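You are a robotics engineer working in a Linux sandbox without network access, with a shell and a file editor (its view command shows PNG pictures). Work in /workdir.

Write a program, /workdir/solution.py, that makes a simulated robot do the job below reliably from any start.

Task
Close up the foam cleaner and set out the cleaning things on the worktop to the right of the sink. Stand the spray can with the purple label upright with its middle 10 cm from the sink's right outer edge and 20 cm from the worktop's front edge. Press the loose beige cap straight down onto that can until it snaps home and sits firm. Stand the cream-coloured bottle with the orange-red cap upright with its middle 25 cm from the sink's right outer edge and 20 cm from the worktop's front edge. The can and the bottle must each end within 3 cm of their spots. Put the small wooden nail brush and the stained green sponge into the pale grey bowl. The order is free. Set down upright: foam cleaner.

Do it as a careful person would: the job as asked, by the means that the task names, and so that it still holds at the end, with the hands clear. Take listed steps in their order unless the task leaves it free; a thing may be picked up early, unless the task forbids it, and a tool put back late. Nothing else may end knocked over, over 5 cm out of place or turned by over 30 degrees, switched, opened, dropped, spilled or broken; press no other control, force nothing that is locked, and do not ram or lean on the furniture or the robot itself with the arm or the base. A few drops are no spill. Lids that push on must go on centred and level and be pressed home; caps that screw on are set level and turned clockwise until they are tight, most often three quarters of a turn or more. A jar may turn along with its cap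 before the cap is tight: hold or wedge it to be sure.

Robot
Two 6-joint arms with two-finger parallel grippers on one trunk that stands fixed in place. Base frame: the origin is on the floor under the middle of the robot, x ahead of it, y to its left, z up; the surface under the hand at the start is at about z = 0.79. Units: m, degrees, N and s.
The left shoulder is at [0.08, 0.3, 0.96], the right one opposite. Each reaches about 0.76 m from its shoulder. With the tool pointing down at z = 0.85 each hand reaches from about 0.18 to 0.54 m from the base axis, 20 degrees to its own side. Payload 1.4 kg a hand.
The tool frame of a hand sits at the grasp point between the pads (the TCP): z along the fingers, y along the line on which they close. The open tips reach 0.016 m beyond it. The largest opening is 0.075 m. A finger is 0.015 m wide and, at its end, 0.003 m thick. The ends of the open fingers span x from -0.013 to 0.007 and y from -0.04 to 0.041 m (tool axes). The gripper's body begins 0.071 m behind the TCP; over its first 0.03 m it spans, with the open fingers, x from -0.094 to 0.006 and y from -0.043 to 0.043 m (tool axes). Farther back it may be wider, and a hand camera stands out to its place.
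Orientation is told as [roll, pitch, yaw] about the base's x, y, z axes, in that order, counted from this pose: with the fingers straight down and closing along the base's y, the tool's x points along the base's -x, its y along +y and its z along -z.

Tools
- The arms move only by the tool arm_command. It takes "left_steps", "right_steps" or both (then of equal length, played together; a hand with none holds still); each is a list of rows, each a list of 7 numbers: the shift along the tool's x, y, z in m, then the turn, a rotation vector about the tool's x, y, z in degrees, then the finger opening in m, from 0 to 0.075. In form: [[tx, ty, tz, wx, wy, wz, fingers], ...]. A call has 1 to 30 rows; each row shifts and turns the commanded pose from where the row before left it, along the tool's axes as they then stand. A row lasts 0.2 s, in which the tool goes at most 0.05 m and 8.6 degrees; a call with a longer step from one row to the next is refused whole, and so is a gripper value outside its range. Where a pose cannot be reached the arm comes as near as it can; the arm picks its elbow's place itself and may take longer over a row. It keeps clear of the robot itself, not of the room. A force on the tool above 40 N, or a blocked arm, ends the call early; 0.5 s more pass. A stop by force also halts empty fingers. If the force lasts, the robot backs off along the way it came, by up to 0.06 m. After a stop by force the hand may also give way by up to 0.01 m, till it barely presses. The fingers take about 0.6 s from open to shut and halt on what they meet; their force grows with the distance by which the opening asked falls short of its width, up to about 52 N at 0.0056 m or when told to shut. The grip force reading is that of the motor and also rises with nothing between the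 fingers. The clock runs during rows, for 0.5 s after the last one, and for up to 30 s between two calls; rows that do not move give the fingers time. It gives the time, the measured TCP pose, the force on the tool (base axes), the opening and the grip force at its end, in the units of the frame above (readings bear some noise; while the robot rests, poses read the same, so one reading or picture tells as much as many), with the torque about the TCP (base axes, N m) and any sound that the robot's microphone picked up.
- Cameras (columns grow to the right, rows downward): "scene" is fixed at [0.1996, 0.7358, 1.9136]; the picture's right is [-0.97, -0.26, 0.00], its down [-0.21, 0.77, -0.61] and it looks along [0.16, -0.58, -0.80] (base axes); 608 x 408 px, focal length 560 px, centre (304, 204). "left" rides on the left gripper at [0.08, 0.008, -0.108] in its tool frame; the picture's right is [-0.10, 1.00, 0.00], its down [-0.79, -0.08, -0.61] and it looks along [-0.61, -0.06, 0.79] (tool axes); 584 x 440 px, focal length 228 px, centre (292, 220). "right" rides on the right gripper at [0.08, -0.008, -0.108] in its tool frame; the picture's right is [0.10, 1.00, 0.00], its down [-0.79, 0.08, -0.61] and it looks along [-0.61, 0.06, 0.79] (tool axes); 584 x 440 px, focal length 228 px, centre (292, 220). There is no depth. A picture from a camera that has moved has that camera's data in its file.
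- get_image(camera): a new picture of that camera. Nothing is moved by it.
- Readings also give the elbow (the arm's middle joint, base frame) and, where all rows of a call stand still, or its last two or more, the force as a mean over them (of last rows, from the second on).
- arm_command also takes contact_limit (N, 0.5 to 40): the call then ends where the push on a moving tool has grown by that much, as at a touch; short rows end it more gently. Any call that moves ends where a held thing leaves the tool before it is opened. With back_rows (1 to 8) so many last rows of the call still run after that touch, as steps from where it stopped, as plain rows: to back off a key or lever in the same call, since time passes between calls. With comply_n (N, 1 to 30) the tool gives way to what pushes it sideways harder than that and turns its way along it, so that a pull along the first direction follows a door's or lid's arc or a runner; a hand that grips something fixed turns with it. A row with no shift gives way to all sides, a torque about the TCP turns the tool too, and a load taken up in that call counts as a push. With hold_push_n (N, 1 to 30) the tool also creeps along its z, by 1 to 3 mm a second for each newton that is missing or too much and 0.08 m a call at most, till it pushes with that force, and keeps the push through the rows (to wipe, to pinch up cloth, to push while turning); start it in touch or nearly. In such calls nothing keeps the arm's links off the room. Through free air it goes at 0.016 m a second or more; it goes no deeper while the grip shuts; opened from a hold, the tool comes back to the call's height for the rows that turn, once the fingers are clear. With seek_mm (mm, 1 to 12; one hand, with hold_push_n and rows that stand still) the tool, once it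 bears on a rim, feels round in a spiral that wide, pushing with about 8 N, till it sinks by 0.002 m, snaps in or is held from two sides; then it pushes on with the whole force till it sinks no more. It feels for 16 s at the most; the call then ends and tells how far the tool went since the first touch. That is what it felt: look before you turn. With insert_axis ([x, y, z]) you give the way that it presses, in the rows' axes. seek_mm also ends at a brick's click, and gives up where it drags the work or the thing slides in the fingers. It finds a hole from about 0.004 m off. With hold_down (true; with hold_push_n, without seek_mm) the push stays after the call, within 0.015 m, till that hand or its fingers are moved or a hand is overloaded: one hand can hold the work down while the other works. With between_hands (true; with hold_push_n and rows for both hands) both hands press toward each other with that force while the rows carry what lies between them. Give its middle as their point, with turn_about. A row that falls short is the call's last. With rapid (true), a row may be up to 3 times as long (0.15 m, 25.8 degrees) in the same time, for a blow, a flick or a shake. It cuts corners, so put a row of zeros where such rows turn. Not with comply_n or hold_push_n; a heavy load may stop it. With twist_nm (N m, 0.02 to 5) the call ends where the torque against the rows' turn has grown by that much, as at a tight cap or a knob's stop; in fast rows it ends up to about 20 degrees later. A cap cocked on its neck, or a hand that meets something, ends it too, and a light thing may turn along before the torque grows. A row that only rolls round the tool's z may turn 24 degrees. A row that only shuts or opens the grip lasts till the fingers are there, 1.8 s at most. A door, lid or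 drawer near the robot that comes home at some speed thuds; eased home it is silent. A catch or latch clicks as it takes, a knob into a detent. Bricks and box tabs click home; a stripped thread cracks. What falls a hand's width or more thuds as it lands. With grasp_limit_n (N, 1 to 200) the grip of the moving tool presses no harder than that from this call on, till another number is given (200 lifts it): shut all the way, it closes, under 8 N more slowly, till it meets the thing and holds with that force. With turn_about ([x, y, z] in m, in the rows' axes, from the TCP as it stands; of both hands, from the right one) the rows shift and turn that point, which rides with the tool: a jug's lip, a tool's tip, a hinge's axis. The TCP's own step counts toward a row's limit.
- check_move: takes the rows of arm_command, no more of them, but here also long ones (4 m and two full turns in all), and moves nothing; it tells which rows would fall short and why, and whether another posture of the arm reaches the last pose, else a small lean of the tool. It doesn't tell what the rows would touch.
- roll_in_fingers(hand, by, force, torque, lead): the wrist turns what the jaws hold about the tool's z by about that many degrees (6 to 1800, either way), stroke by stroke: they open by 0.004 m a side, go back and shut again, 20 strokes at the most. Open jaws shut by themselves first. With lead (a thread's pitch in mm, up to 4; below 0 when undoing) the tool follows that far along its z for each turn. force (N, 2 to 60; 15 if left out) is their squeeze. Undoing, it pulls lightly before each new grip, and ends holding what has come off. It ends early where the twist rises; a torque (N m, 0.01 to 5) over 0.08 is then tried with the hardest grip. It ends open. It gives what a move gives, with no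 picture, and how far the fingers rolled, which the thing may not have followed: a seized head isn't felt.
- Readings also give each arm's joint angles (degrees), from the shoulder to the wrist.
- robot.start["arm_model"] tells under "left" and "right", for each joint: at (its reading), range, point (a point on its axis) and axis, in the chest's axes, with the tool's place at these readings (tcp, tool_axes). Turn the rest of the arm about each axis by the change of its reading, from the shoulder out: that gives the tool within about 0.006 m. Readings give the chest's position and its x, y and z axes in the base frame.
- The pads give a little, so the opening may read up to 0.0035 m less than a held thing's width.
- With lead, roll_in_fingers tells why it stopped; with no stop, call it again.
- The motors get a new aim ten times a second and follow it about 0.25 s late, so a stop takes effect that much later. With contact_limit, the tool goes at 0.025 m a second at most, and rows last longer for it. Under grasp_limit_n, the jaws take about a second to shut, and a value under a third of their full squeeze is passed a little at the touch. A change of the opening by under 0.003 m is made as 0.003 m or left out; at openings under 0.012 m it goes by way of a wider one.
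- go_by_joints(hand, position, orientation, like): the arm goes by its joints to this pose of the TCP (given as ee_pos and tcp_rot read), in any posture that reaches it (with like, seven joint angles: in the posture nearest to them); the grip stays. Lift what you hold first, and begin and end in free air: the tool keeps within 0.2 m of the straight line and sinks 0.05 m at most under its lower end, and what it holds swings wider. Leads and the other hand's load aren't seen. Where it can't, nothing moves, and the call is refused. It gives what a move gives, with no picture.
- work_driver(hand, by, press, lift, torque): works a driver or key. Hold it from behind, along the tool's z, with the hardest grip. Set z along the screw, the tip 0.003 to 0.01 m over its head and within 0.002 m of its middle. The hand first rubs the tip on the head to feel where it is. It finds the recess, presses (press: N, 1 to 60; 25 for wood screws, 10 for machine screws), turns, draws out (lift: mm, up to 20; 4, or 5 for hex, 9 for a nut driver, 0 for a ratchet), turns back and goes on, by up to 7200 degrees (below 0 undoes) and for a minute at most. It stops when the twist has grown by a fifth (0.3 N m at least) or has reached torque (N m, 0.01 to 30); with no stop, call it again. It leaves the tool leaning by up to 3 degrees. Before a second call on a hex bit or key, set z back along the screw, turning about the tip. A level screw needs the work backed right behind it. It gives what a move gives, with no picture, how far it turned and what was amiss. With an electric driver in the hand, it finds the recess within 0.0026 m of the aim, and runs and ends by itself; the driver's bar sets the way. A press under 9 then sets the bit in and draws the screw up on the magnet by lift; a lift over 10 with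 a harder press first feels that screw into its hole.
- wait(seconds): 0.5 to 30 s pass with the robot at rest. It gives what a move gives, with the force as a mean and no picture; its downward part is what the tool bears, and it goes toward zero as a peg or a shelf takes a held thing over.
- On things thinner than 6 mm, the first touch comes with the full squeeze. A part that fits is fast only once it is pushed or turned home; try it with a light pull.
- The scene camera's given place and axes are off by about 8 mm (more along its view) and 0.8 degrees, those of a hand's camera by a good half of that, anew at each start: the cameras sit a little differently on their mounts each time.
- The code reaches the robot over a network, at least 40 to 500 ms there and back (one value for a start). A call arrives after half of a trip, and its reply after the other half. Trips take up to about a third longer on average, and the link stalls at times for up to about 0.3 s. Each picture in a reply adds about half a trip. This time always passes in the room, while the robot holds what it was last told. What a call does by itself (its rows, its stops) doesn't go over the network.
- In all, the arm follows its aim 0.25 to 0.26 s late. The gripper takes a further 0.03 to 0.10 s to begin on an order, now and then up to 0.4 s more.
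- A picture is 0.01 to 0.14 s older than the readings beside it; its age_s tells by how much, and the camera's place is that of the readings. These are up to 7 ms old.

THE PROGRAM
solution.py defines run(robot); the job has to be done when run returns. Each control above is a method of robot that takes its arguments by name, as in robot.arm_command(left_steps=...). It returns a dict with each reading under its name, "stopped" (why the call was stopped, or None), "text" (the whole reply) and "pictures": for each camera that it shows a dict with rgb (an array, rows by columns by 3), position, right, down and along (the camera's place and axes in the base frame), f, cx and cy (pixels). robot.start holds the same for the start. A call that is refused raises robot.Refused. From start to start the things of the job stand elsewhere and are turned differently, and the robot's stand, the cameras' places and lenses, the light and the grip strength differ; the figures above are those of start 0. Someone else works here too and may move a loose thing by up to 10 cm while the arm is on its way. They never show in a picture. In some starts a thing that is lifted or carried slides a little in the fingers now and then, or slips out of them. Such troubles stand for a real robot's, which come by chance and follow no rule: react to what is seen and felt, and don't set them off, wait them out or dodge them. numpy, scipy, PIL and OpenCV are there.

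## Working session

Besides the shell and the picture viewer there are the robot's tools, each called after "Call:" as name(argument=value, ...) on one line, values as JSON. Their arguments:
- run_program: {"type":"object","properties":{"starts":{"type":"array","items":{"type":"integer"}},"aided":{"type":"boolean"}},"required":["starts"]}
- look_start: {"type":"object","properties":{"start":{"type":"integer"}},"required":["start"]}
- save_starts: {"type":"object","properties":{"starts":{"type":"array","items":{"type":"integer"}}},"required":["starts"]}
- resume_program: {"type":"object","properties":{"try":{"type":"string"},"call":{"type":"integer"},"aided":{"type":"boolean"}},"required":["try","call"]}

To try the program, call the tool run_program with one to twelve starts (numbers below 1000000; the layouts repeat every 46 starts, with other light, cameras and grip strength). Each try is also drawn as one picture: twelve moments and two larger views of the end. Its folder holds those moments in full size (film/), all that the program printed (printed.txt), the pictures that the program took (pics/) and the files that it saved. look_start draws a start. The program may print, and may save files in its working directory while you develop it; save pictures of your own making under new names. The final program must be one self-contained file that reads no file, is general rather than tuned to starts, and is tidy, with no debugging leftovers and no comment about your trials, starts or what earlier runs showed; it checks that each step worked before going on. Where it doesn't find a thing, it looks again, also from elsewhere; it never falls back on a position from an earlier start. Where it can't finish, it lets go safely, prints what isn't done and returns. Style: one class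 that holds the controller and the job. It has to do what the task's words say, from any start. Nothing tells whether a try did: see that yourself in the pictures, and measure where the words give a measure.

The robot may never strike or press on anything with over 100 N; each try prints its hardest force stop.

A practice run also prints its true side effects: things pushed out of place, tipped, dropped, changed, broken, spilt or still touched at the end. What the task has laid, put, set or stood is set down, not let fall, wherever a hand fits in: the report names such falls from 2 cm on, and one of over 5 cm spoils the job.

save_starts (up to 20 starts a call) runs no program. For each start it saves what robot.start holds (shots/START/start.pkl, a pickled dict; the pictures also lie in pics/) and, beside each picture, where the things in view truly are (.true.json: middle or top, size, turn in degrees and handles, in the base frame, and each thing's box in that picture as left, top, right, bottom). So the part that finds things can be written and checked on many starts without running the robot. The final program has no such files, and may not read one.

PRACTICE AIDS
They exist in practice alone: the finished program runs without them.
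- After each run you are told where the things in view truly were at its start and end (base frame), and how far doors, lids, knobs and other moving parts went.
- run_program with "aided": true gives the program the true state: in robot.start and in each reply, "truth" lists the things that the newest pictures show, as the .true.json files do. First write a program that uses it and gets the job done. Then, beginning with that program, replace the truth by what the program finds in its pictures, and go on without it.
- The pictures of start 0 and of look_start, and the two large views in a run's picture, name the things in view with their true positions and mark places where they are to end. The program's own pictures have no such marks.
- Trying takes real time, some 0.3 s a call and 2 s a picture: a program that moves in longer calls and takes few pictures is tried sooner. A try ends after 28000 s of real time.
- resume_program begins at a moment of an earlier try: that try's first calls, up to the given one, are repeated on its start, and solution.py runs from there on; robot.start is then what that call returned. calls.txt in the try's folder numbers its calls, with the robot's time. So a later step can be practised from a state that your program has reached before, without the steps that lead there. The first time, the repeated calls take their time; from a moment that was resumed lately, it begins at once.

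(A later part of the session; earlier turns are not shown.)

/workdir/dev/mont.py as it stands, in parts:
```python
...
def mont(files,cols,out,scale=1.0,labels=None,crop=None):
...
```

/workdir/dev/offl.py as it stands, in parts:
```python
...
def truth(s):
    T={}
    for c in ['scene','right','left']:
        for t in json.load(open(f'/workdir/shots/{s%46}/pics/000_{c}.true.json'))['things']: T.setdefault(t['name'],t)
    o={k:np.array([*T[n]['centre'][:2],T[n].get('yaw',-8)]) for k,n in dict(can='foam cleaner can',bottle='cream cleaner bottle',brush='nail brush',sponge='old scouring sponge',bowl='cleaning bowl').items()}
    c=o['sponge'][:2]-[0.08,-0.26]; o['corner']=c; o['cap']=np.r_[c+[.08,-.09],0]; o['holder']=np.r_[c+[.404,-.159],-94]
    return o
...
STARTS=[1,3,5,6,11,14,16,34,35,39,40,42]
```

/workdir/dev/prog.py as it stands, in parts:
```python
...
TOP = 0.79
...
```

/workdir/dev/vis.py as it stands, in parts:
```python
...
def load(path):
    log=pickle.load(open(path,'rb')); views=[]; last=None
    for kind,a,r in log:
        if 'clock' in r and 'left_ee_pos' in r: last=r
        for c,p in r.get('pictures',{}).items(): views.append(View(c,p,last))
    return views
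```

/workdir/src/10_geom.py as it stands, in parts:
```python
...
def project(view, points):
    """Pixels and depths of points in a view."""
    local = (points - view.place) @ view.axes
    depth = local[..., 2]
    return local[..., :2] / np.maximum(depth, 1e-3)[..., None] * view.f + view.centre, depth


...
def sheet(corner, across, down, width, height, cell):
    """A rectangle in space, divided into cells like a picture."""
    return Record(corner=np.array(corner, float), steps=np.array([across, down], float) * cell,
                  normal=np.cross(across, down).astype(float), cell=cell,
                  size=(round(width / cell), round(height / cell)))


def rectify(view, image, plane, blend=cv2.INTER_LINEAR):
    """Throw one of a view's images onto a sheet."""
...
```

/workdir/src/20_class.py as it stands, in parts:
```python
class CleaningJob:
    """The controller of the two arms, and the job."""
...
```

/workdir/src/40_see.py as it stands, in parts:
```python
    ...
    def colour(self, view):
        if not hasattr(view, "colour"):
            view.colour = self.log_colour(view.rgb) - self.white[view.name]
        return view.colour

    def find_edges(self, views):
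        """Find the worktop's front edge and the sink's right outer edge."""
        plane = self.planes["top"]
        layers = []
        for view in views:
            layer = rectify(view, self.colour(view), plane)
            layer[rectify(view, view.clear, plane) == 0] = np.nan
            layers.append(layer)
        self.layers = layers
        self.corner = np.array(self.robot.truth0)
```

```bash
cd /workdir && cat dev/offl.py dev/t_cal.py dev/mont.py dev/build.sh dev/explore2.py dev/devbase.py dev/vis.py dev/tab.py; python3 dev/tab.py | head -60
```

```text
import sys,pickle,json,time,glob,os
sys.path.insert(0,'/workdir/dev')
from prog import *
import prog
from mont import mont
np.set_printoptions(precision=4,suppress=True,linewidth=200)
def truth(s):
    T={}
    for c in ['scene','right','left']:
        for t in json.load(open(f'/workdir/shots/{s%46}/pics/000_{c}.true.json'))['things']: T.setdefault(t['name'],t)
    o={k:np.array([*T[n]['centre'][:2],T[n].get('yaw',-8)]) for k,n in dict(can='foam cleaner can',bottle='cream cleaner bottle',brush='nail brush',sponge='old scouring sponge',bowl='cleaning bowl').items()}
    c=o['sponge'][:2]-[0.08,-0.26]; o['corner']=c; o['cap']=np.r_[c+[.08,-.09],0]; o['holder']=np.r_[c+[.404,-.159],-94]
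    return o
def survey(s):
    log=pickle.load(open(f'/workdir/runs/005_start{s}/log.pkl','rb'))
    job=CleaningJob(Record(start=log[0][2],truth0=truth(s)['corner'])); V=[]
    for kind,a,r in log:
        if 'left_ee_pos' in r: job.reading=r
        for c,p in r.get('pictures',{}).items():
            if not(c=='scene' and kind=='start'): V.append(job.make_view(c,p))
    return job,V
STARTS=[1,3,5,6,11,14,16,34,35,39,40,42]
from offl import *
for s in map(int,sys.argv[1:]):
    job,V=survey(s); t=time.time(); job.calibrate(V)
    res=np.array([pose_gap((v.place,v.axes),true_camera(v.name,v.q,job.error[v.name])) for v in V if v.name!='scene'])
    print(s,'t%.0f'%(time.time()-t),[v.agreed for v in V],'rms mm %.2f deg %.3f'%(1000*np.sqrt((res[:,:3]**2).mean()),np.degrees(np.sqrt((res[:,3:]**2).mean()))),'wall %.3f'%(job.planes['wall'].corner[0]-truth(s)['corner'][0]))
    if len(sys.argv)<5:
      for h in HANDS: print('  ',np.round(job.error[h]*([1]*6+[1000]*3+[1]*5+[1000]*3+[1]*3),2))
    job.layers=None
    pickle.dump((job.__dict__,V),open(f'/tmp/cal{s}.pkl','wb'))
import sys
from PIL import Image, ImageDraw
def mont(files,cols,out,scale=1.0,labels=None,crop=None):
    ims=[Image.open(f).convert('RGB') if isinstance(f,str) else Image.fromarray(f) for f in files]
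    if crop: ims=[i.crop(crop) for i in ims]
    ims=[i.resize((int(i.width*scale),int(i.height*scale)),Image.LANCZOS) for i in ims]
    w=max(i.width for i in ims);h=max(i.height for i in ims)
    rows=(len(ims)+cols-1)//cols
    M=Image.new('RGB',(w*cols,h*rows))
    for k,i in enumerate(ims):
        d=ImageDraw.Draw(i); d.text((3,3),str(labels[k] if labels else (files[k][-28:] if isinstance(files[k],str) else k)),fill=(255,255,0))
        M.paste(i,((k%cols)*w,(k//cols)*h))
    M.save(out)
if __name__=='__main__':
    mont(sys.argv[4:],int(sys.argv[2]),sys.argv[1],float(sys.argv[3]))
#!/bin/bash
cd /workdir; cat src/*.py > dev/prog.py
SURVEY=[
 {'left':((.33,.30,1.00),0,75,0),'right':((.33,-.30,1.00),0,75,0)},
 {'left':((.28,.24,1.04),-45,66,10),'right':((.29,-.42,1.04),-20,70,0)},
 {'left':((.27,.16,1.04),-30,72,25),'right':((.27,-.18,1.04),25,70,-25)},
 {'left':((.37,.14,1.06),-32,50,0),'right':((.37,-.14,1.06),32,50,0)},
 {'left':((.45,.17,1.10),-5,30,0),'right':((.47,-.19,1.10),5,30,0)},
]
def run(robot):
    d=Dev(robot)
    for k,st in enumerate(SURVEY):
        g={h:(np.array(p),aim(hd,pt,rl)) for h,(p,hd,pt,rl) in st.items()}
        d.move(g)
        for c in ['left','right']+(['scene'] if k==1 else []): d.pic(c)
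    pickle.dump(d.log,open('log.pkl','wb'))
import pickle,time
class Dev:
    def __init__(s,robot):
        s.r=robot; s.last=robot.start; s.log=[('start',None,robot.start)]
        s.cmd={h:(np.array(s.last[h+'_ee_pos']),from_rpy(s.last[h+'_tcp_rot'])) for h in SIDE}
        s.open={h:0.075 for h in SIDE}
    def rows(s,h,p,R,n):
        p0,Ra=s.cmd[h]; w=Rot.from_matrix(Ra.T@R).as_rotvec(); out=[]; Rc=Ra
        for k in range(n):
            out.append([*(Rc.T@((p-p0)/n)),*np.degrees(w/n),s.open[h]]); Rc=Rc@Rot.from_rotvec(w/n).as_matrix()
        s.cmd[h]=(p,R); return [[float(v) for v in r] for r in out]
    def move(s,goals,**kw):
        n=1
        for h,(p,R) in goals.items():
            n=max(n,int(np.linalg.norm(p-s.cmd[h][0])/0.03)+1,int(np.degrees(Rot.from_matrix(s.cmd[h][1].T@R).magnitude())/6)+1)
        a={h+'_steps':s.rows(h,p,R,n) for h,(p,R) in goals.items()}
        t=time.time(); s.last=s.r.arm_command(**a,**kw)
        s.log.append(('move',dict(s.cmd),s.last))
        print('move',round(time.time()-t,2),s.last['clock'],s.last['stopped'],list(s.last.get('pictures',{})))
        for h in goals:
            print('  ',h,'err mm',np.round((np.array(s.last[h+'_ee_pos'])-s.cmd[h][0])*1000,1),'deg',np.round(np.degrees(Rot.from_matrix(from_rpy(s.last[h+'_tcp_rot'])@s.cmd[h][1].T).as_rotvec()),1),s.last[h+'_wrist_force'])
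    def pic(s,c):
        t=time.time(); r=s.r.get_image(camera=c); s.log.append(('pic',c,r)); return r
import numpy as np, cv2, pickle, sys
sys.path.insert(0,'/workdir/dev')
from kin import *
np.set_printoptions(precision=4,suppress=True,linewidth=200)
class View:
    def __init__(s,name,pic,reading):
        s.name=name; s.rgb=np.ascontiguousarray(pic['rgb']); s.f=pic['f']; s.c=np.array([pic['cx'],pic['cy']])
        U,_,V=np.linalg.svd(np.c_[pic['right'],pic['down'],pic['along']]); s.R0=U@V; s.p0=np.array(pic['position'],float)
        s.R=s.R0.copy(); s.p=s.p0.copy()
        if name!='scene':
            s.q=unify(name,reading[name+'_joint angles']); s.tp=np.array(reading[name+'_ee_pos']); s.tR=from_rpy(reading[name+'_tcp_rot']); s.force=reading[name+'_wrist_force']
    def project(s,X):
        Y=(X-s.p)@s.R; return Y[...,:2]/Y[...,2:]*s.f+s.c-0.5, Y[...,2]
    def rays(s,uv):
        uv=np.asarray(uv,float); d=np.concatenate([(uv+0.5-s.c)/s.f,np.ones(uv.shape[:-1]+(1,))],-1); return d@s.R.T
    def ortho(s,O,U,V,nu,nv,img=None):
        g=np.mgrid[0:nv,0:nu]; X=O+g[1][...,None]*U+g[0][...,None]*V
        uv,z=s.project(X); uv[z<0.02]=-99
        return cv2.remap(s.rgb if img is None else img,uv[...,0].astype('f4'),uv[...,1].astype('f4'),cv2.INTER_LINEAR)
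def load(path):
    log=pickle.load(open(path,'rb')); views=[]; last=None
    for kind,a,r in log:
        if 'clock' in r and 'left_ee_pos' in r: last=r
        for c,p in r.get('pictures',{}).items(): views.append(View(c,p,last))
    return views
import json,pickle,os
import numpy as np
names=['foam cleaner can','foam can cap','cream cleaner bottle','nail brush','old scouring sponge','cleaning bowl','sink-side worktop']
for s in sorted(int(x) for x in os.listdir('shots')):
    T={}
    for c in ['scene','right','left']:
        for t in json.load(open(f'shots/{s}/pics/000_{c}.true.json'))['things']:
            T.setdefault(t['name'],t)
    o=f'{s:3d} '
    for n in names:
        t=T.get(n)
        if t is None: o+=' | --- '; continue
        c=t.get('centre',t.get('top'))
        o+=' | %.3f %.3f %.3f %s'%(*c,('%4d'%t['yaw'] if 'yaw' in t else '')) + (' T%d'%t['tilt'] if t.get('tilt') else '')
    print(o)
  0  | 0.565 -0.026 0.865  -12 | 0.350 -0.030 0.813  -90 | 0.737 -0.011 0.911  -98 | 0.341 -0.374 0.807  -62 | 0.350 -0.200 0.808  | 0.608 -0.337 0.824   -2 | 0.440 -0.110 0.790  -90
  1  | 0.649 -0.033 0.865   77 | 0.350 -0.080 0.813  -90 | 0.737 -0.061 0.911  -98 | 0.345 -0.425 0.807 -126 | 0.350 -0.250 0.808  | 0.521 -0.557 0.824 -171 | 0.440 -0.160 0.790  -90
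  2  | 0.563 -0.068 0.865  131 | 0.350 -0.080 0.813  -90 | 0.737 -0.061 0.911  -98 | 0.397 -0.360 0.807  -54 | 0.350 -0.250 0.808  | 0.604 -0.437 0.824  -25 | 0.440 -0.160 0.790  -90
  3  | 0.774 -0.174 0.865  126 | 0.350 -0.080 0.813  -90 | 0.737 -0.061 0.911  -98 | 0.371 -0.380 0.807   37 | 0.350 -0.250 0.808  | 0.603 -0.442 0.824 -111 | 0.440 -0.160 0.790  -90
  4  | 0.617 0.077 0.865   46 | 0.350 0.020 0.813  -90 | 0.737 0.039 0.911  -98 | 0.294 -0.401 0.807   78 | 0.350 -0.150 0.808  | 0.519 -0.474 0.824  169 | 0.440 -0.060 0.790  -90
  5  | 0.679 0.142 0.865 -114 | 0.350 0.120 0.813  -90 | 0.737 0.139 0.911  -98 | 0.350 -0.154 0.807  141 | 0.350 -0.050 0.808  | 0.509 -0.356 0.824  -39 | 0.440 0.040 0.790  -90
  6  | 0.631 -0.019 0.867    2 T3 | 0.350 -0.080 0.813  -90 | 0.737 -0.061 0.911  -98 | 0.319 -0.373 0.807  -86 | 0.350 -0.250 0.808  | 0.570 -0.441 0.824 -113 | 0.440 -0.160 0.790  -90
  7  | 0.566 -0.022 0.865  116 | 0.350 0.020 0.813  -90 | 0.737 0.039 0.911  -98 | 0.362 -0.345 0.807  -52 | 0.350 -0.150 0.808  | 0.527 -0.358 0.824  -96 | 0.440 -0.060 0.790  -90
  8  | 0.587 -0.043 0.865   80 | 0.350 -0.080 0.813  -90 | 0.737 -0.061 0.911  -98 | 0.309 -0.433 0.807  -85 | 0.350 -0.250 0.808  | 0.576 -0.434 0.824  -23 | 0.440 -0.160 0.790  -90
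  9  | 0.786 -0.160 0.865 -157 | 0.350 -0.080 0.813  -90 | 0.737 -0.061 0.911  -98 | 0.392 -0.400 0.807 -111 | 0.350 -0.250 0.808  | 0.570 -0.416 0.824  172 | 0.440 -0.160 0.790  -90
 10  | 0.556 -0.067 0.865  -49 | 0.350 -0.030 0.813  -90 | 0.737 -0.011 0.911  -98 | 0.392 -0.326 0.807   95 | 0.350 -0.200 0.808  | 0.494 -0.524 0.824  174 | 0.440 -0.110 0.790  -90
 11  | 0.568 -0.061 0.865  -56 | 0.350 -0.030 0.813  -90 | 0.737 -0.011 0.911  -98 | 0.396 -0.499 0.807  174 | 0.350 -0.200 0.808  | 0.438 -0.384 0.824   87 | 0.440 -0.110 0.790  -90
 12  | 0.517 0.078 0.865 -163 | 0.300 0.070 0.813  -90 | 0.687 0.089 0.911  -98 | 0.369 -0.202 0.807   77 | 0.300 -0.100 0.808  | 0.437 -0.404 0.824  -76 | 0.390 -0.010 0.790  -90
 13  | 0.628 0.064 0.865   10 | 0.350 0.020 0.813  -90 | 0.737 0.039 0.911  -98 | 0.310 -0.409 0.807  145 | 0.350 -0.150 0.808  | 0.507 -0.400 0.824   16 | 0.440 -0.060 0.790  -90
 14  | 0.531 0.170 0.865  -82 | 0.300 0.170 0.813  -90 | 0.687 0.189 0.911  -98 | 0.281 -0.151 0.807 -102 | 0.300 0.000 0.808  | 0.493 -0.320 0.824    0 | 0.390 0.090 0.790  -90
 15  | 0.663 -0.017 0.867  179 T3 | 0.350 -0.080 0.813  -90 | 0.737 -0.061 0.911  -98 | 0.419 -0.386 0.807  -74 | 0.350 -0.250 0.808  | 0.589 -0.438 0.824  -27 | 0.440 -0.160 0.790  -90
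 16  | 0.543 0.078 0.865  -53 | 0.350 0.020 0.813  -90 | 0.737 0.039 0.911  -98 | 0.398 -0.277 0.807  176 | 0.350 -0.150 0.808  | 0.562 -0.327 0.824  -14 | 0.440 -0.060 0.790  -90
 17  | 0.648 -0.042 0.865 -117 | 0.350 -0.080 0.813  -90 | 0.737 -0.061 0.911  -98 | 0.346 -0.431 0.807  -70 | 0.350 -0.250 0.808  | 0.508 -0.496 0.824 -104 | 0.440 -0.160 0.790  -90
 18  | 0.662 0.079 0.865   -1 | 0.350 0.020 0.813  -90 | 0.737 0.039 0.911  -98 | 0.325 -0.262 0.807  154 | 0.350 -0.150 0.808  | 0.495 -0.355 0.824  110 | 0.440 -0.060 0.790  -90
 19  | 0.637 -0.033 0.865 -125 | 0.350 -0.080 0.813  -90 | 0.737 -0.061 0.911  -98 | 0.334 -0.364 0.807   60 | 0.350 -0.250 0.808  | 0.489 -0.442 0.824 -105 | 0.440 -0.160 0.790  -90
 20  | 0.645 0.079 0.865   81 | 0.350 0.020 0.813  -90 | 0.737 0.039 0.911  -98 | 0.346 -0.355 0.807 -160 | 0.350 -0.150 0.808  | 0.599 -0.296 0.824   90 | 0.440 -0.060 0.790  -90
 21  | 0.616 0.063 0.865  -62 | 0.350 0.020 0.813  -90 | 0.737 0.039 0.911  -98 | 0.334 -0.380 0.807   67 | 0.350 -0.150 0.808  | 0.548 -0.319 0.824  170 | 0.440 -0.060 0.790  -90
 22  | 0.647 0.078 0.865 -136 | 0.350 0.020 0.813  -90 | 0.737 0.039 0.911  -98 | 0.383 -0.385 0.807   88 | 0.350 -0.150 0.808  | 0.617 -0.320 0.824 -102 | 0.440 -0.060 0.790  -90
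 23  | 0.511 0.052 0.865  126 | 0.300 0.070 0.813  -90 | 0.687 0.089 0.911  -98 | 0.363 -0.354 0.807 -110 | 0.300 -0.100 0.808  | 0.553 -0.262 0.824  -81 | 0.390 -0.010 0.790  -90
 24  | 0.624 -0.037 0.865   89 | 0.350 -0.080 0.813  -90 | 0.737 -0.061 0.911  -98 | 0.422 -0.498 0.807   68 | 0.350 -0.250 0.808  | 0.581 -0.436 0.824  -43 | 0.440 -0.160 0.790  -90
 25  | 0.575 0.093 0.865  -60 | 0.350 0.120 0.813  -90 | 0.737 0.139 0.911  -98 | 0.319 -0.208 0.807  -84 | 0.350 -0.050 0.808  | 0.470 -0.349 0.824   58 | 0.440 0.040 0.790  -90
 26  | 0.572 -0.071 0.865  -21 | 0.350 -0.080 0.813  -90 | 0.737 -0.061 0.911  -98 | 0.353 -0.477 0.807  128 | 0.350 -0.250 0.808  | 0.499 -0.471 0.824  -87 | 0.440 -0.160 0.790  -90
 27  | 0.643 0.079 0.865  159 | 0.350 0.020 0.813  -90 | 0.737 0.039 0.911  -98 | 0.371 -0.381 0.807    0 | 0.350 -0.150 0.808  | 0.532 -0.335 0.824   99 | 0.440 -0.060 0.790  -90
 28  | 0.628 -0.045 0.865   72 | 0.350 -0.080 0.813  -90 | 0.737 -0.061 0.911  -98 | 0.315 -0.506 0.807 -171 | 0.350 -0.250 0.808  | 0.475 -0.530 0.824  -81 | 0.440 -0.160 0.790  -90
 29  | 0.591 0.106 0.865  -80 | 0.300 0.070 0.813  -90 | 0.687 0.089 0.911  -98 | 0.335 -0.245 0.807  -25 | 0.300 -0.100 0.808  | 0.465 -0.437 0.824  106 | 0.390 -0.010 0.790  -90
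 30  | 0.658 -0.037 0.865    1 | 0.350 -0.080 0.813  -90 | 0.737 -0.061 0.911  -98 | 0.331 -0.386 0.807 -141 | 0.350 -0.250 0.808  | 0.543 -0.427 0.824   61 | 0.440 -0.160 0.790  -90
 31  | 0.579 0.009 0.865   89 | 0.350 0.020 0.813  -90 | 0.737 0.039 0.911  -98 | 0.417 -0.351 0.807   92 | 0.350 -0.150 0.808  | 0.605 -0.356 0.824  102 | 0.440 -0.060 0.790  -90
 32  | 0.518 -0.052 0.865 -150 | 0.300 -0.080 0.813  -90 | 0.687 -0.061 0.911  -98 | 0.341 -0.465 0.807  -34 | 0.300 -0.250 0.808  | 0.558 -0.465 0.824 -164 | 0.390 -0.160 0.790  -90
 33  | 0.569 0.123 0.865  -58 | 0.350 0.120 0.813  -90 | 0.737 0.139 0.911  -98 | 0.317 -0.206 0.807  -53 | 0.350 -0.050 0.808  | 0.493 -0.289 0.824  158 | 0.440 0.040 0.790  -90
 34  | 0.517 -0.137 0.865  100 | 0.300 -0.080 0.813  -90 | 0.687 -0.061 0.911  -98 | 0.348 -0.440 0.807 -143 | 0.300 -0.250 0.808  | 0.563 -0.389 0.824   10 | 0.390 -0.160 0.790  -90
 35  | 0.601 0.114 0.865 -112 | ---  | 0.687 0.089 0.911  -98 | 0.314 -0.221 0.807  -53 | 0.300 -0.100 0.808  | 0.526 -0.241 0.824   85 | 0.390 -0.010 0.790  -90
 36  | 0.566 -0.101 0.865 -156 | 0.350 -0.080 0.813  -90 | 0.737 -0.061 0.911  -98 | 0.309 -0.490 0.807  -50 | 0.350 -0.250 0.808  | 0.559 -0.404 0.824   41 | 0.440 -0.160 0.790  -90
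 37  | 0.595 0.024 0.865  -99 | 0.350 -0.030 0.813  -90 | 0.737 -0.011 0.911  -98 | 0.324 -0.419 0.807  -61 | 0.350 -0.200 0.808  | 0.495 -0.472 0.824  144 | 0.440 -0.110 0.790  -90
 38  | 0.593 -0.028 0.865  -12 | 0.350 -0.080 0.813  -90 | 0.737 -0.061 0.911  -98 | 0.384 -0.409 0.807   31 | 0.350 -0.250 0.808  | 0.628 -0.390 0.824   93 | 0.440 -0.160 0.790  -90
 39  | 0.564 -0.088 0.865 -104 | 0.350 -0.130 0.813  -90 | 0.737 -0.111 0.911  -98 | 0.313 -0.436 0.807   18 | 0.350 -0.300 0.808  | 0.583 -0.461 0.824   -6 | 0.440 -0.210 0.790  -90
 40  | 0.596 0.226 0.865   32 | 0.300 0.170 0.813  -90 | 0.687 0.189 0.911  -98 | 0.268 -0.101 0.807 -129 | 0.300 0.000 0.808  | 0.537 -0.170 0.824  117 | 0.390 0.090 0.790  -90
 41  | 0.594 0.160 0.865  150 | 0.350 0.120 0.813  -90 | 0.737 0.139 0.911  -98 | 0.362 -0.164 0.807   96 | 0.350 -0.050 0.808  | 0.506 -0.343 0.824   77 | 0.440 0.040 0.790  -90
 42  | 0.553 -0.122 0.865   31 | 0.350 -0.080 0.813  -90 | 0.737 -0.061 0.911  -98 | 0.354 -0.534 0.807  -23 | 0.350 -0.250 0.808  | 0.544 -0.394 0.824   15 | 0.440 -0.160 0.790  -90
 43  | 0.637 0.065 0.865  -88 | 0.350 0.020 0.813  -90 | 0.737 0.039 0.911  -98 | 0.377 -0.268 0.807   98 | 0.350 -0.150 0.808  | 0.531 -0.410 0.824    4 | 0.440 -0.060 0.790  -90
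 44  | 0.584 -0.024 0.865 -138 | 0.350 -0.080 0.813  -90 | 0.737 -0.061 0.911  -98 | 0.350 -0.370 0.807  106 | 0.350 -0.250 0.808  | 0.499 -0.407 0.824 -109 | 0.440 -0.160 0.790  -90
 45  | 0.569 -0.060 0.865   30 | 0.350 -0.030 0.813  -90 | 0.737 -0.011 0.911  -98 | 0.365 -0.501 0.807 -107 | 0.350 -0.200 0.808  | 0.528 -0.344 0.824   16 | 0.440 -0.110 0.790  -90
 46  | 0.565 -0.026 0.865  -12 | 0.350 -0.030 0.813  -90 | 0.737 -0.011 0.911  -98 | 0.341 -0.374 0.807  -62 | 0.350 -0.200 0.808  | 0.608 -0.337 0.824   -2 | 0.440 -0.110 0.790  -90
 47  | 0.649 -0.033 0.865   77 | 0.350 -0.080 0.813  -90 | 0.737 -0.061 0.911  -98 | 0.345 -0.425 0.807 -126 | 0.350 -0.250 0.808  | 0.521 -0.557 0.824 -171 | 0.440 -0.160 0.790  -90
 48  | 0.563 -0.068 0.865  131 | 0.350 -0.080 0.813  -90 | 0.737 -0.061 0.911  -98 | 0.397 -0.360 0.807  -54 | 0.350 -0.250 0.808  | 0.604 -0.437 0.824  -25 | 0.440 -0.160 0.790  -90
 49  | 0.774 -0.174 0.865  126 | 0.350 -0.080 0.813  -90 | 0.737 -0.061 0.911  -98 | 0.371 -0.380 0.807   37 | 0.350 -0.250 0.808  | 0.603 -0.442 0.824 -111 | 0.440 -0.160 0.790  -90
 92  | 0.565 -0.026 0.865  -12 | 0.350 -0.030 0.813  -90 | 0.737 -0.011 0.911  -98 | 0.341 -0.374 0.807  -62 | 0.350 -0.200 0.808  | 0.608 -0.337 0.824   -2 | 0.440 -0.110 0.790  -90
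138  | 0.565 -0.026 0.865  -12 | 0.350 -0.030 0.813  -90 | 0.737 -0.011 0.911  -98 | 0.341 -0.374 0.807  -62 | 0.350 -0.200 0.808  | 0.608 -0.337 0.824   -2 | 0.440 -0.110 0.790  -90
```

View /workdir/start0/pics/000_scene.png

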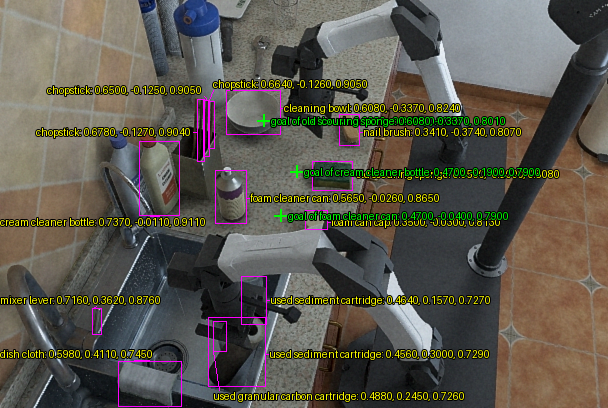

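```bash
cd /workdir && bash dev/build.sh && cd dev && export OMP_NUM_THREADS=1 OPENBLAS_NUM_THREADS=1 && (python3 t_cal.py 1 3 5 6 11 14 > /tmp/a.txt 2>&1 & python3 t_cal.py 16 34 35 39 40 42 > /tmp/b.txt 2>&1; wait); cat /tmp/a.txt /tmp/b.txt
```

```text
1 t10 [506, 198, 819, 1125, 676, 930, 1149, 750, 1003, 1121, 800, 210, 167] rms mm 0.22 deg 0.090 wall 0.576
3 t11 [584, 278, 873, 1231, 742, 1053, 1324, 777, 957, 1233, 879, 215, 216] rms mm 0.20 deg 0.086 wall 0.575
5 t10 [585, 543, 1123, 1324, 942, 1023, 1472, 918, 1141, 1320, 1209, 181, 149] rms mm 0.25 deg 0.086 wall 0.578
6 t10 [517, 276, 811, 1085, 682, 912, 1145, 801, 913, 1104, 626, 209, 111] rms mm 0.21 deg 0.103 wall 0.575
11 t10 [383, 233, 735, 896, 577, 630, 937, 679, 776, 871, 702, 219, 180] rms mm 0.28 deg 0.102 wall 0.564
14 t10 [667, 480, 1075, 1271, 927, 1031, 1528, 982, 1076, 1244, 1151, 123, 167] rms mm 0.23 deg 0.087 wall 0.575
16 t10 [444, 447, 743, 1003, 603, 903, 887, 675, 768, 919, 810, 165, 189] rms mm 0.18 deg 0.087 wall 0.580
34 t10 [568, 107, 388, 951, 581, 738, 884, 590, 677, 884, 421, 139, 142] rms mm 0.24 deg 0.100 wall 0.576
35 t10 [609, 295, 740, 1184, 806, 810, 1188, 853, 913, 1054, 736, 109, 119] rms mm 0.19 deg 0.092 wall 0.576
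39 t9 [399, 113, 503, 861, 447, 764, 811, 548, 678, 854, 501, 180, 181] rms mm 0.19 deg 0.077 wall 0.572
40 t10 [661, 418, 801, 1330, 801, 753, 1402, 784, 1034, 1243, 956, 154, 161] rms mm 0.32 deg 0.095 wall 0.565
42 t9 [546, 229, 617, 985, 569, 710, 884, 594, 768, 845, 554, 173, 168] rms mm 0.19 deg 0.092 wall 0.574
```

```bash
cd /workdir/dev && cat >> offl.py <<'EOF'
def cal(s):
    d,V=pickle.load(open(f'/tmp/cal{s}.pkl','rb'))
    job=CleaningJob.__new__(CleaningJob); job.__dict__.update(d)
    return job,V
EOF
cat > /tmp/v1.py <<'EOF'
import sys; sys.path.insert(0,'/workdir/dev')
from offl import *
job,V=cal(int(sys.argv[1]))
ims=[]
for v in V:
    im=v.rgb.copy(); e=cv2.morphologyEx(v.clear,cv2.MORPH_GRADIENT,np.ones((3,3),np.uint8))>0
    im[e]=(255,0,0); ims.append(im)
mont(ims[1:],4,'/tmp/m.png',0.75,labels=[f'{k+1} {v.name}' for k,v in enumerate(V[1:])])
EOF
python3 /tmp/v1.py 11
```

```text
(no output)
```

View /tmp/m.png

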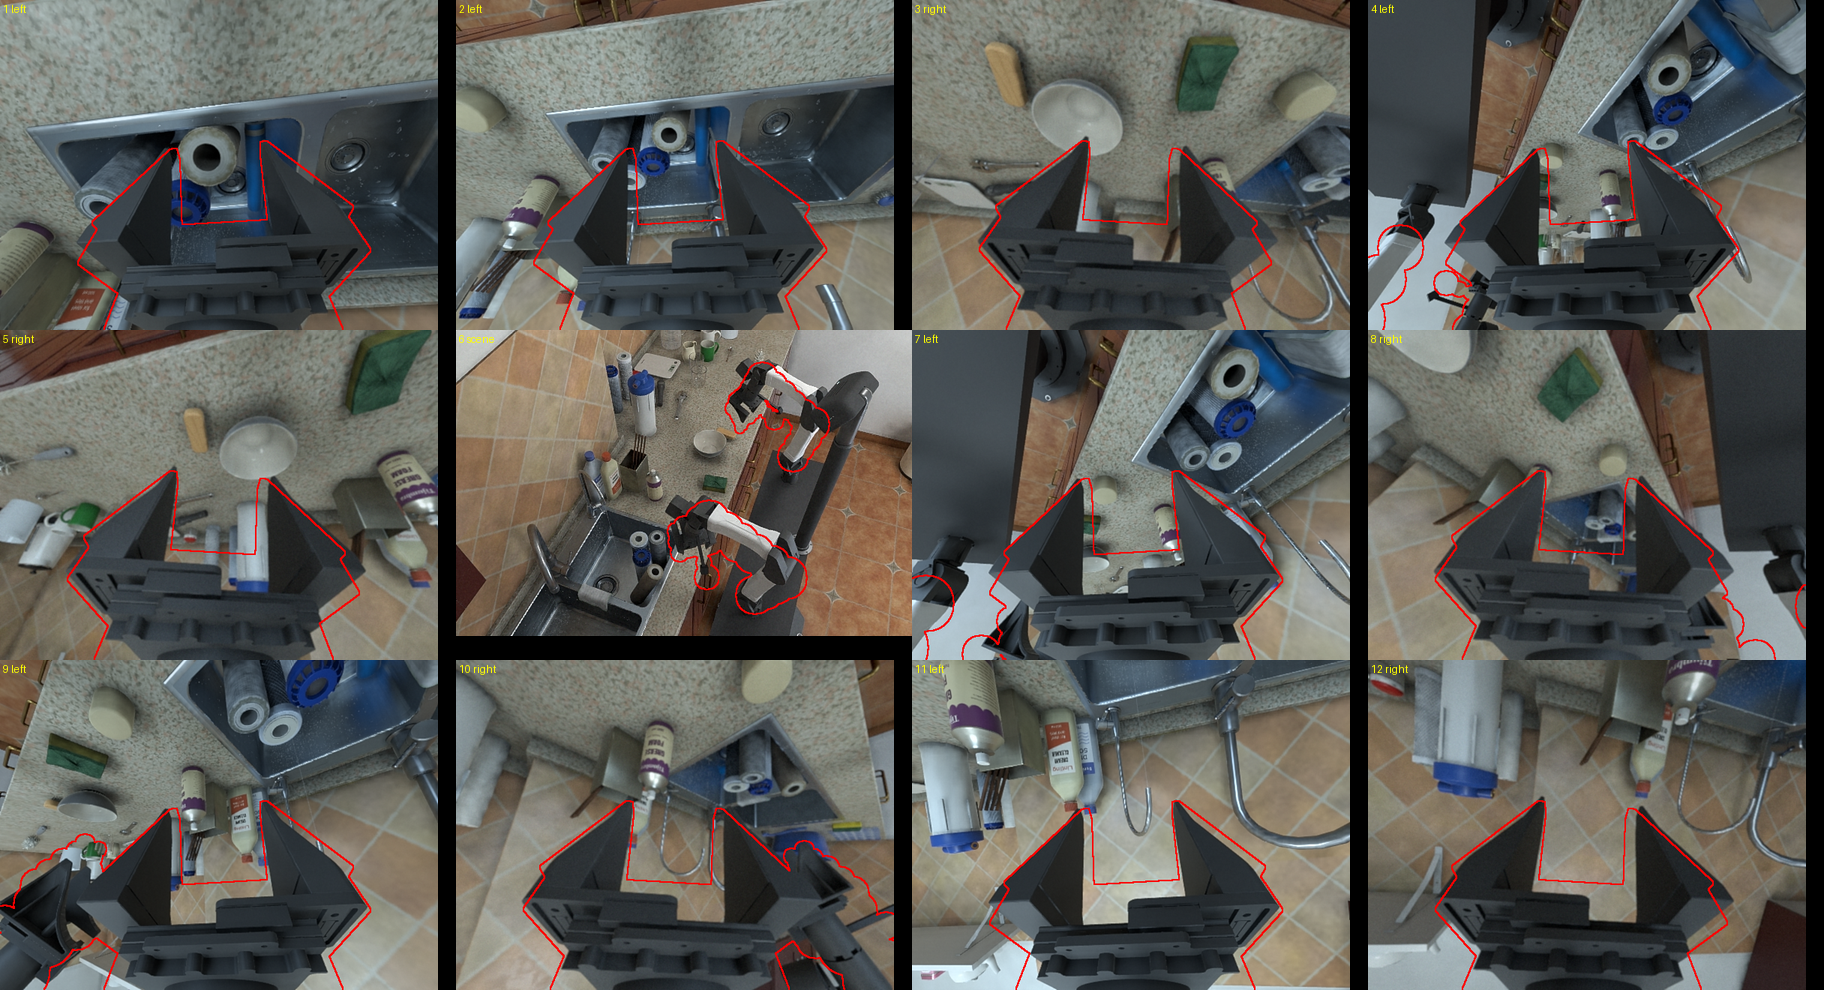

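```bash
cd /workdir/dev && cat > /tmp/v2.py <<'EOF'
import sys; sys.path.insert(0,'/workdir/dev')
from offl import *
import warnings; warnings.simplefilter('ignore')
ims=[]
for s in [1,14,34,40]:
    job,V=cal(s)
    plane=sheet([0.84,0.5,TOP],[0,-1,0],[-1,0,0],1.2,0.72,0.002)
    L=[]
    for v in V:
        l=rectify(v,job.colour(v),plane); l[rectify(v,v.clear,plane,cv2.INTER_NEAREST)==0]=np.nan; L.append(l)
    M=np.nan_to_num(np.nanmedian(L,axis=0))
    r=np.exp(M[...,2]+(2*M[...,0]-M[...,1])/3); g=r/np.exp(M[...,0]); b=g*np.exp(M[...,1])
    ims.append(np.clip(np.dstack([r,g,b])*150,0,255).astype(np.uint8))
mont(ims,2,'/tmp/m.png',1.2)
EOF
python3 /tmp/v2.py
```

```text
(no output)
```

View /tmp/m.png

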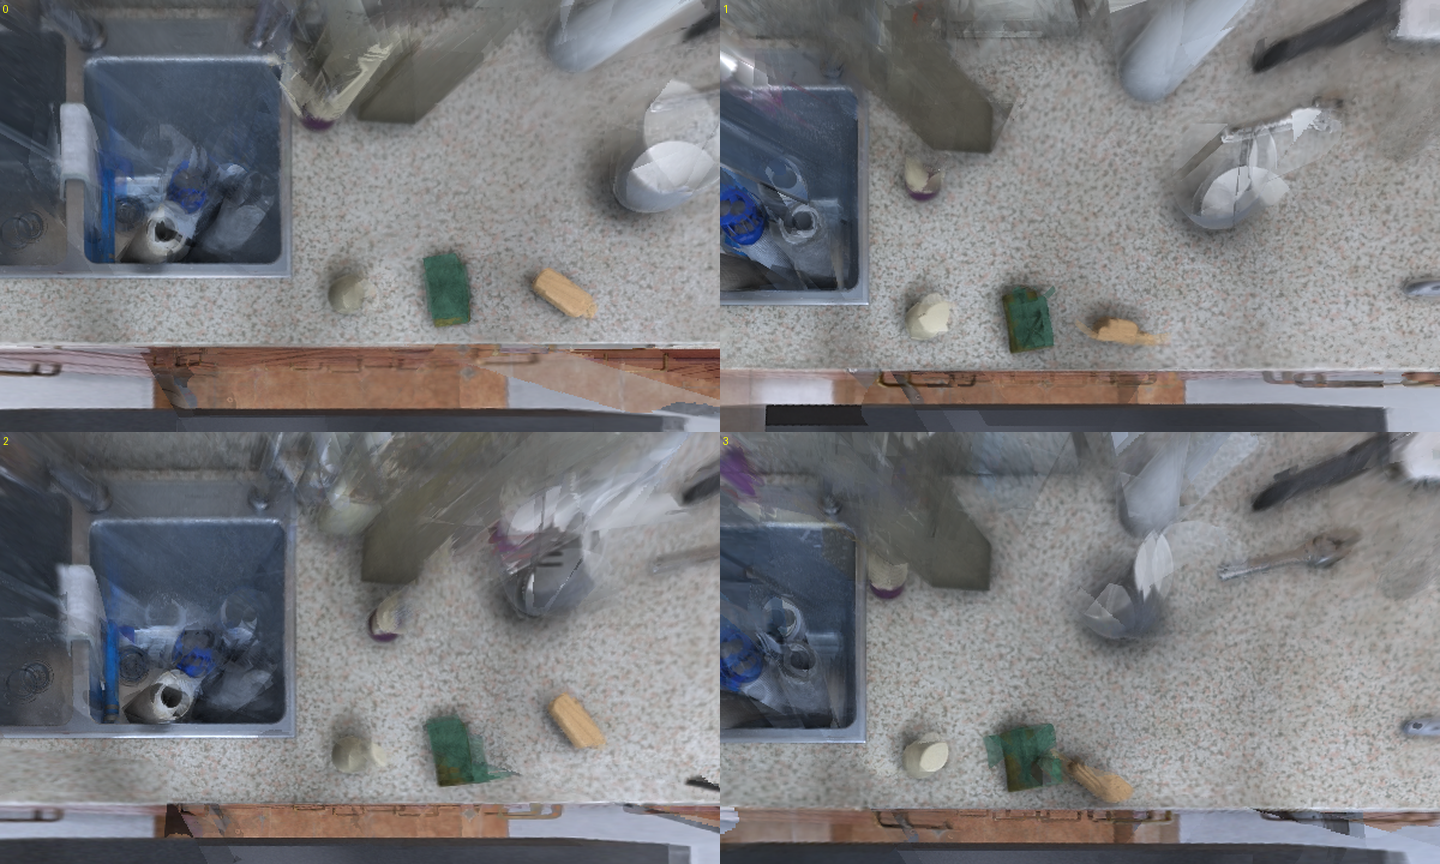

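```bash
cd /workdir && python3 - <<'EOF'
p='src/40_see.py'; s=open(p).read()
i=s.index('    def find_edges')
s=s[:i]+'''    def find_edges(self, views):
        """Find the worktop's front edge and the sink's right outer edge."""
        plane = sheet([0.1, -0.5, TOP], [0, 1, 0], [1, 0, 0], 1.0, 0.6, 0.002)
        layers = np.ma.masked_array(
            [rectify(view, self.colour(view), plane) for view in views],
            [np.dstack([rectify(view, view.clear, plane) == 0] * 3) for view in views])
        red, blue, bright = np.moveaxis(np.ma.median(layers, axis=0).filled(0), -1, 0)
        foreign = np.clip(np.hypot(red, blue) / 0.15 + np.maximum(-bright - 0.3, 0) / 0.4, 0, 1)
        front = step_in(-foreign.mean(axis=1), 8)
        rows = slice(int(front) + 65, int(front) + 130)
        side = step_in(np.clip(blue[rows] / 0.12, 0, 1).mean(axis=0), 25)
        self.corner = plane.corner[:2] + np.array([front, side]) * plane.cell
        self.dbg = foreign, blue
'''
open(p,'w').write(s)
p='src/10_geom.py'; s=open(p).read()
s+='''

def step_in(profile, width):
    """Where a profile rises most from one stretch of that width to the next."""
    rise = np.convolve(profile, np.repeat([1.0, -1.0], width), "valid")
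    return rise.argmax() + width - 0.5
'''
open(p,'w').write(s)
EOF
bash dev/build.sh; cd dev; cat > /tmp/v3.py <<'EOF'
import sys; sys.path.insert(0,'/workdir/dev')
from offl import *
for s in STARTS:
    job,V=cal(s); t=time.time(); job.find_edges(V); f,b=job.dbg
    T=truth(s)['corner']
    ys=[step_in(-f[:,a:a+100].mean(1),8)*2+100-T[0]*1000 for a in range(0,500,100)]
    print(s,np.round((job.corner-T)*1000,1),np.round(ys,1),'wall %.3f'%(job.planes['wall'].corner[0]-job.corner[0]),'t%.1f'%(time.time()-t))
EOF
python3 /tmp/v3.py
```

```text
1 [-7.  7.] [ -9.  -3.  -7.  -7. -11.] wall 0.583 t0.3
3 [-5.  3.] [-7. -5. -5. -3. -9.] wall 0.580 t0.3
5 [-1.  1.] [-3. -1. -1. -1.  3.] wall 0.579 t0.2
6 [-3. -3.] [-1. -1. -5. -5. -3.] wall 0.578 t0.2
11 [-15.   1.] [-17. -13. -13. -15. -13.] wall 0.579 t0.3
14 [ 3. -7.] [-53.   3.   3.   3.   5.] wall 0.572 t0.2
16 [-3.  3.] [-5. -5. -3. -3.  1.] wall 0.583 t0.2
34 [ 1. -1.] [ 1.  3.  1.  1. -1.] wall 0.575 t0.2
35 [-1.  5.] [ 1. -1. -1. -1. -3.] wall 0.577 t0.2
39 [-7.  1.] [-11.  -7.  -7.  -9.  -3.] wall 0.579 t0.2
40 [-7. -3.] [-9. -9. -7. -7. -5.] wall 0.572 t0.2
42 [-5.  7.] [ -9.  -3.  -5.  -7. -11.] wall 0.579 t0.2
```

```bash
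cd /workdir/dev && cat > /tmp/v4.py <<'EOF'
import sys; sys.path.insert(0,'/workdir/dev')
from offl import *
ims=[];lab=[]
for name,z,size in [('brush',.807,.07),('sponge',.808,.075),('bowl',.824,.11),('cap',.813,.06)]:
  n=0
  for s in [1,14,34,40,16]:
    job,V=cal(s); job.find_edges(V); T=truth(s); off=job.corner-T['corner']
    P=np.r_[T[name][:2]+off,z]; c=[]
    for k,v in enumerate(V):
        px,d=project(v,P)
        r=size*v.f/d
        if d>0.05 and r*.5<px[0]<v.rgb.shape[1]-r*.5 and r*.5<px[1]<v.rgb.shape[0]-r*.5 and v.clear[int(px[1]),int(px[0])]:
            c.append((-r,k,px))
    c.sort(key=lambda a:a[0])
    for r,k,px in c[:2]:
        r=-r; M=np.array([[r/85,0,px[0]-r],[0,r/85,px[1]-r]])
        ims.append(cv2.warpAffine(V[k].rgb,M,(170,170),flags=cv2.INTER_CUBIC|cv2.WARP_INVERSE_MAP)); lab.append(f'{s} {k}'); n+=1
  while n<10: ims.append(np.zeros((170,170,3),np.uint8)); lab.append(''); n+=1
mont(ims,10,'/tmp/m.png',1,labels=lab)
EOF
python3 /tmp/v4.py; python3 - <<'EOF'
import json
for t in json.load(open('/workdir/shots/0/pics/000_scene.true.json'))['things']: print(t)
EOF
```

```text
{'name': 'foam cleaner can', 'centre': [0.565, -0.026, 0.865], 'size': [0.062, 0.062, 0.15], 'yaw': -12.0, 'tilt': 0, 'foot_top_z': [0.79, 0.94], 'box': [215, 170, 246, 223]}
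{'name': 'sink-side worktop', 'top': [0.44, -0.11, 0.79], 'size': [0.3, 0.3], 'yaw': -90.0}
{'name': 'cream cleaner bottle', 'centre': [0.737, -0.011, 0.911], 'size': [0.08, 0.045, 0.243], 'yaw': -98.0, 'tilt': 0, 'foot_top_z': [0.79, 1.033], 'box': [139, 141, 179, 215]}
{'name': 'nail brush', 'centre': [0.341, -0.374, 0.807], 'size': [0.095, 0.036, 0.034], 'yaw': -62.0, 'tilt': 0, 'foot_top_z': [0.79, 0.824], 'box': [339, 114, 359, 145]}
{'name': 'cleaning bowl', 'centre': [0.608, -0.337, 0.824], 'size': [0.15, 0.148, 0.068], 'yaw': -2.0, 'tilt': 0, 'foot_top_z': [0.79, 0.858], 'box': [226, 90, 280, 134]}
{'name': 'old scouring sponge', 'centre': [0.35, -0.2, 0.808], 'corners': [[0.4, -0.222, 0.793], [0.393, -0.162, 0.792], [0.298, -0.178, 0.792], [0.309, -0.236, 0.793]], 'top_z': 0.827, 'box': [312, 161, 352, 190]}
{'name': 'used sediment cartridge', 'centre': [0.456, 0.3, 0.729], 'size': [0.06, 0.058, 0.254], 'yaw': -89.0, 'tilt': 20, 'foot_top_z': [0.598, 0.861], 'box': [208, 317, 265, 386]}
{'name': 'used granular carbon cartridge', 'centre': [0.488, 0.245, 0.726], 'size': [0.069, 0.069, 0.252], 'yaw': -90.0, 'tilt': 0, 'foot_top_z': [0.6, 0.852], 'box': [213, 321, 226, 351]}
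{'name': 'used sediment cartridge', 'centre': [0.464, 0.157, 0.727], 'size': [0.062, 0.06, 0.254], 'yaw': -90.0, 'tilt': 0, 'foot_top_z': [0.6, 0.854], 'box': [241, 276, 266, 324]}
{'name': 'used carbon block cartridge', 'centre': [0.527, 0.185, 0.725], 'size': [0.07, 0.07, 0.25], 'yaw': -80.0, 'tilt': 0, 'foot_top_z': [0.6, 0.85]}
{'name': 'dish cloth', 'centre': [0.598, 0.411, 0.745], 'corners': [[0.657, 0.399, 0.749], [0.653, 0.445, 0.754], [0.54, 0.448, 0.755], [0.542, 0.392, 0.657]], 'top_z': 0.798, 'own_corners': [[0.54, 0.448, 0.755], [0.653, 0.445, 0.754], [0.654, 0.4, 0.657], [0.542, 0.392, 0.657]], 'lies_open': 0.25, 'box': [118, 361, 181, 406]}
{'name': 'foam can cap', 'centre': [0.35, -0.03, 0.813], 'size': [0.061, 0.061, 0.046], 'yaw': -90.0, 'tilt': 0, 'foot_top_z': [0.79, 0.836], 'box': [305, 210, 327, 229]}
{'name': 'chopstick', 'centre': [0.65, -0.125, 0.905], 'size': [0.007, 0.006, 0.24], 'yaw': -90.0, 'tilt': 24, 'foot_top_z': [0.793, 1.016], 'box': [208, 101, 214, 148]}
{'name': 'chopstick', 'centre': [0.664, -0.126, 0.905], 'size': [0.007, 0.006, 0.24], 'yaw': -90.0, 'tilt': 24, 'foot_top_z': [0.793, 1.016], 'box': [203, 100, 209, 156]}
{'name': 'mixer lever', 'centre': [0.716, 0.362, 0.876], 'handles': [[0.716, 0.354, 0.883]], 'moves': 'turns', 'axis': [0.0, -0.67, -0.75], 'pivot': [0.716, 0.395, 0.846], 'now': 0.0, 'shut_open': [0.0, 28.0], 'box': [92, 308, 101, 334]}
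{'name': 'chopstick', 'centre': [0.678, -0.127, 0.904], 'size': [0.007, 0.006, 0.24], 'yaw': -90.0, 'tilt': 24, 'foot_top_z': [0.793, 1.015], 'box': [197, 99, 204, 161]}
```

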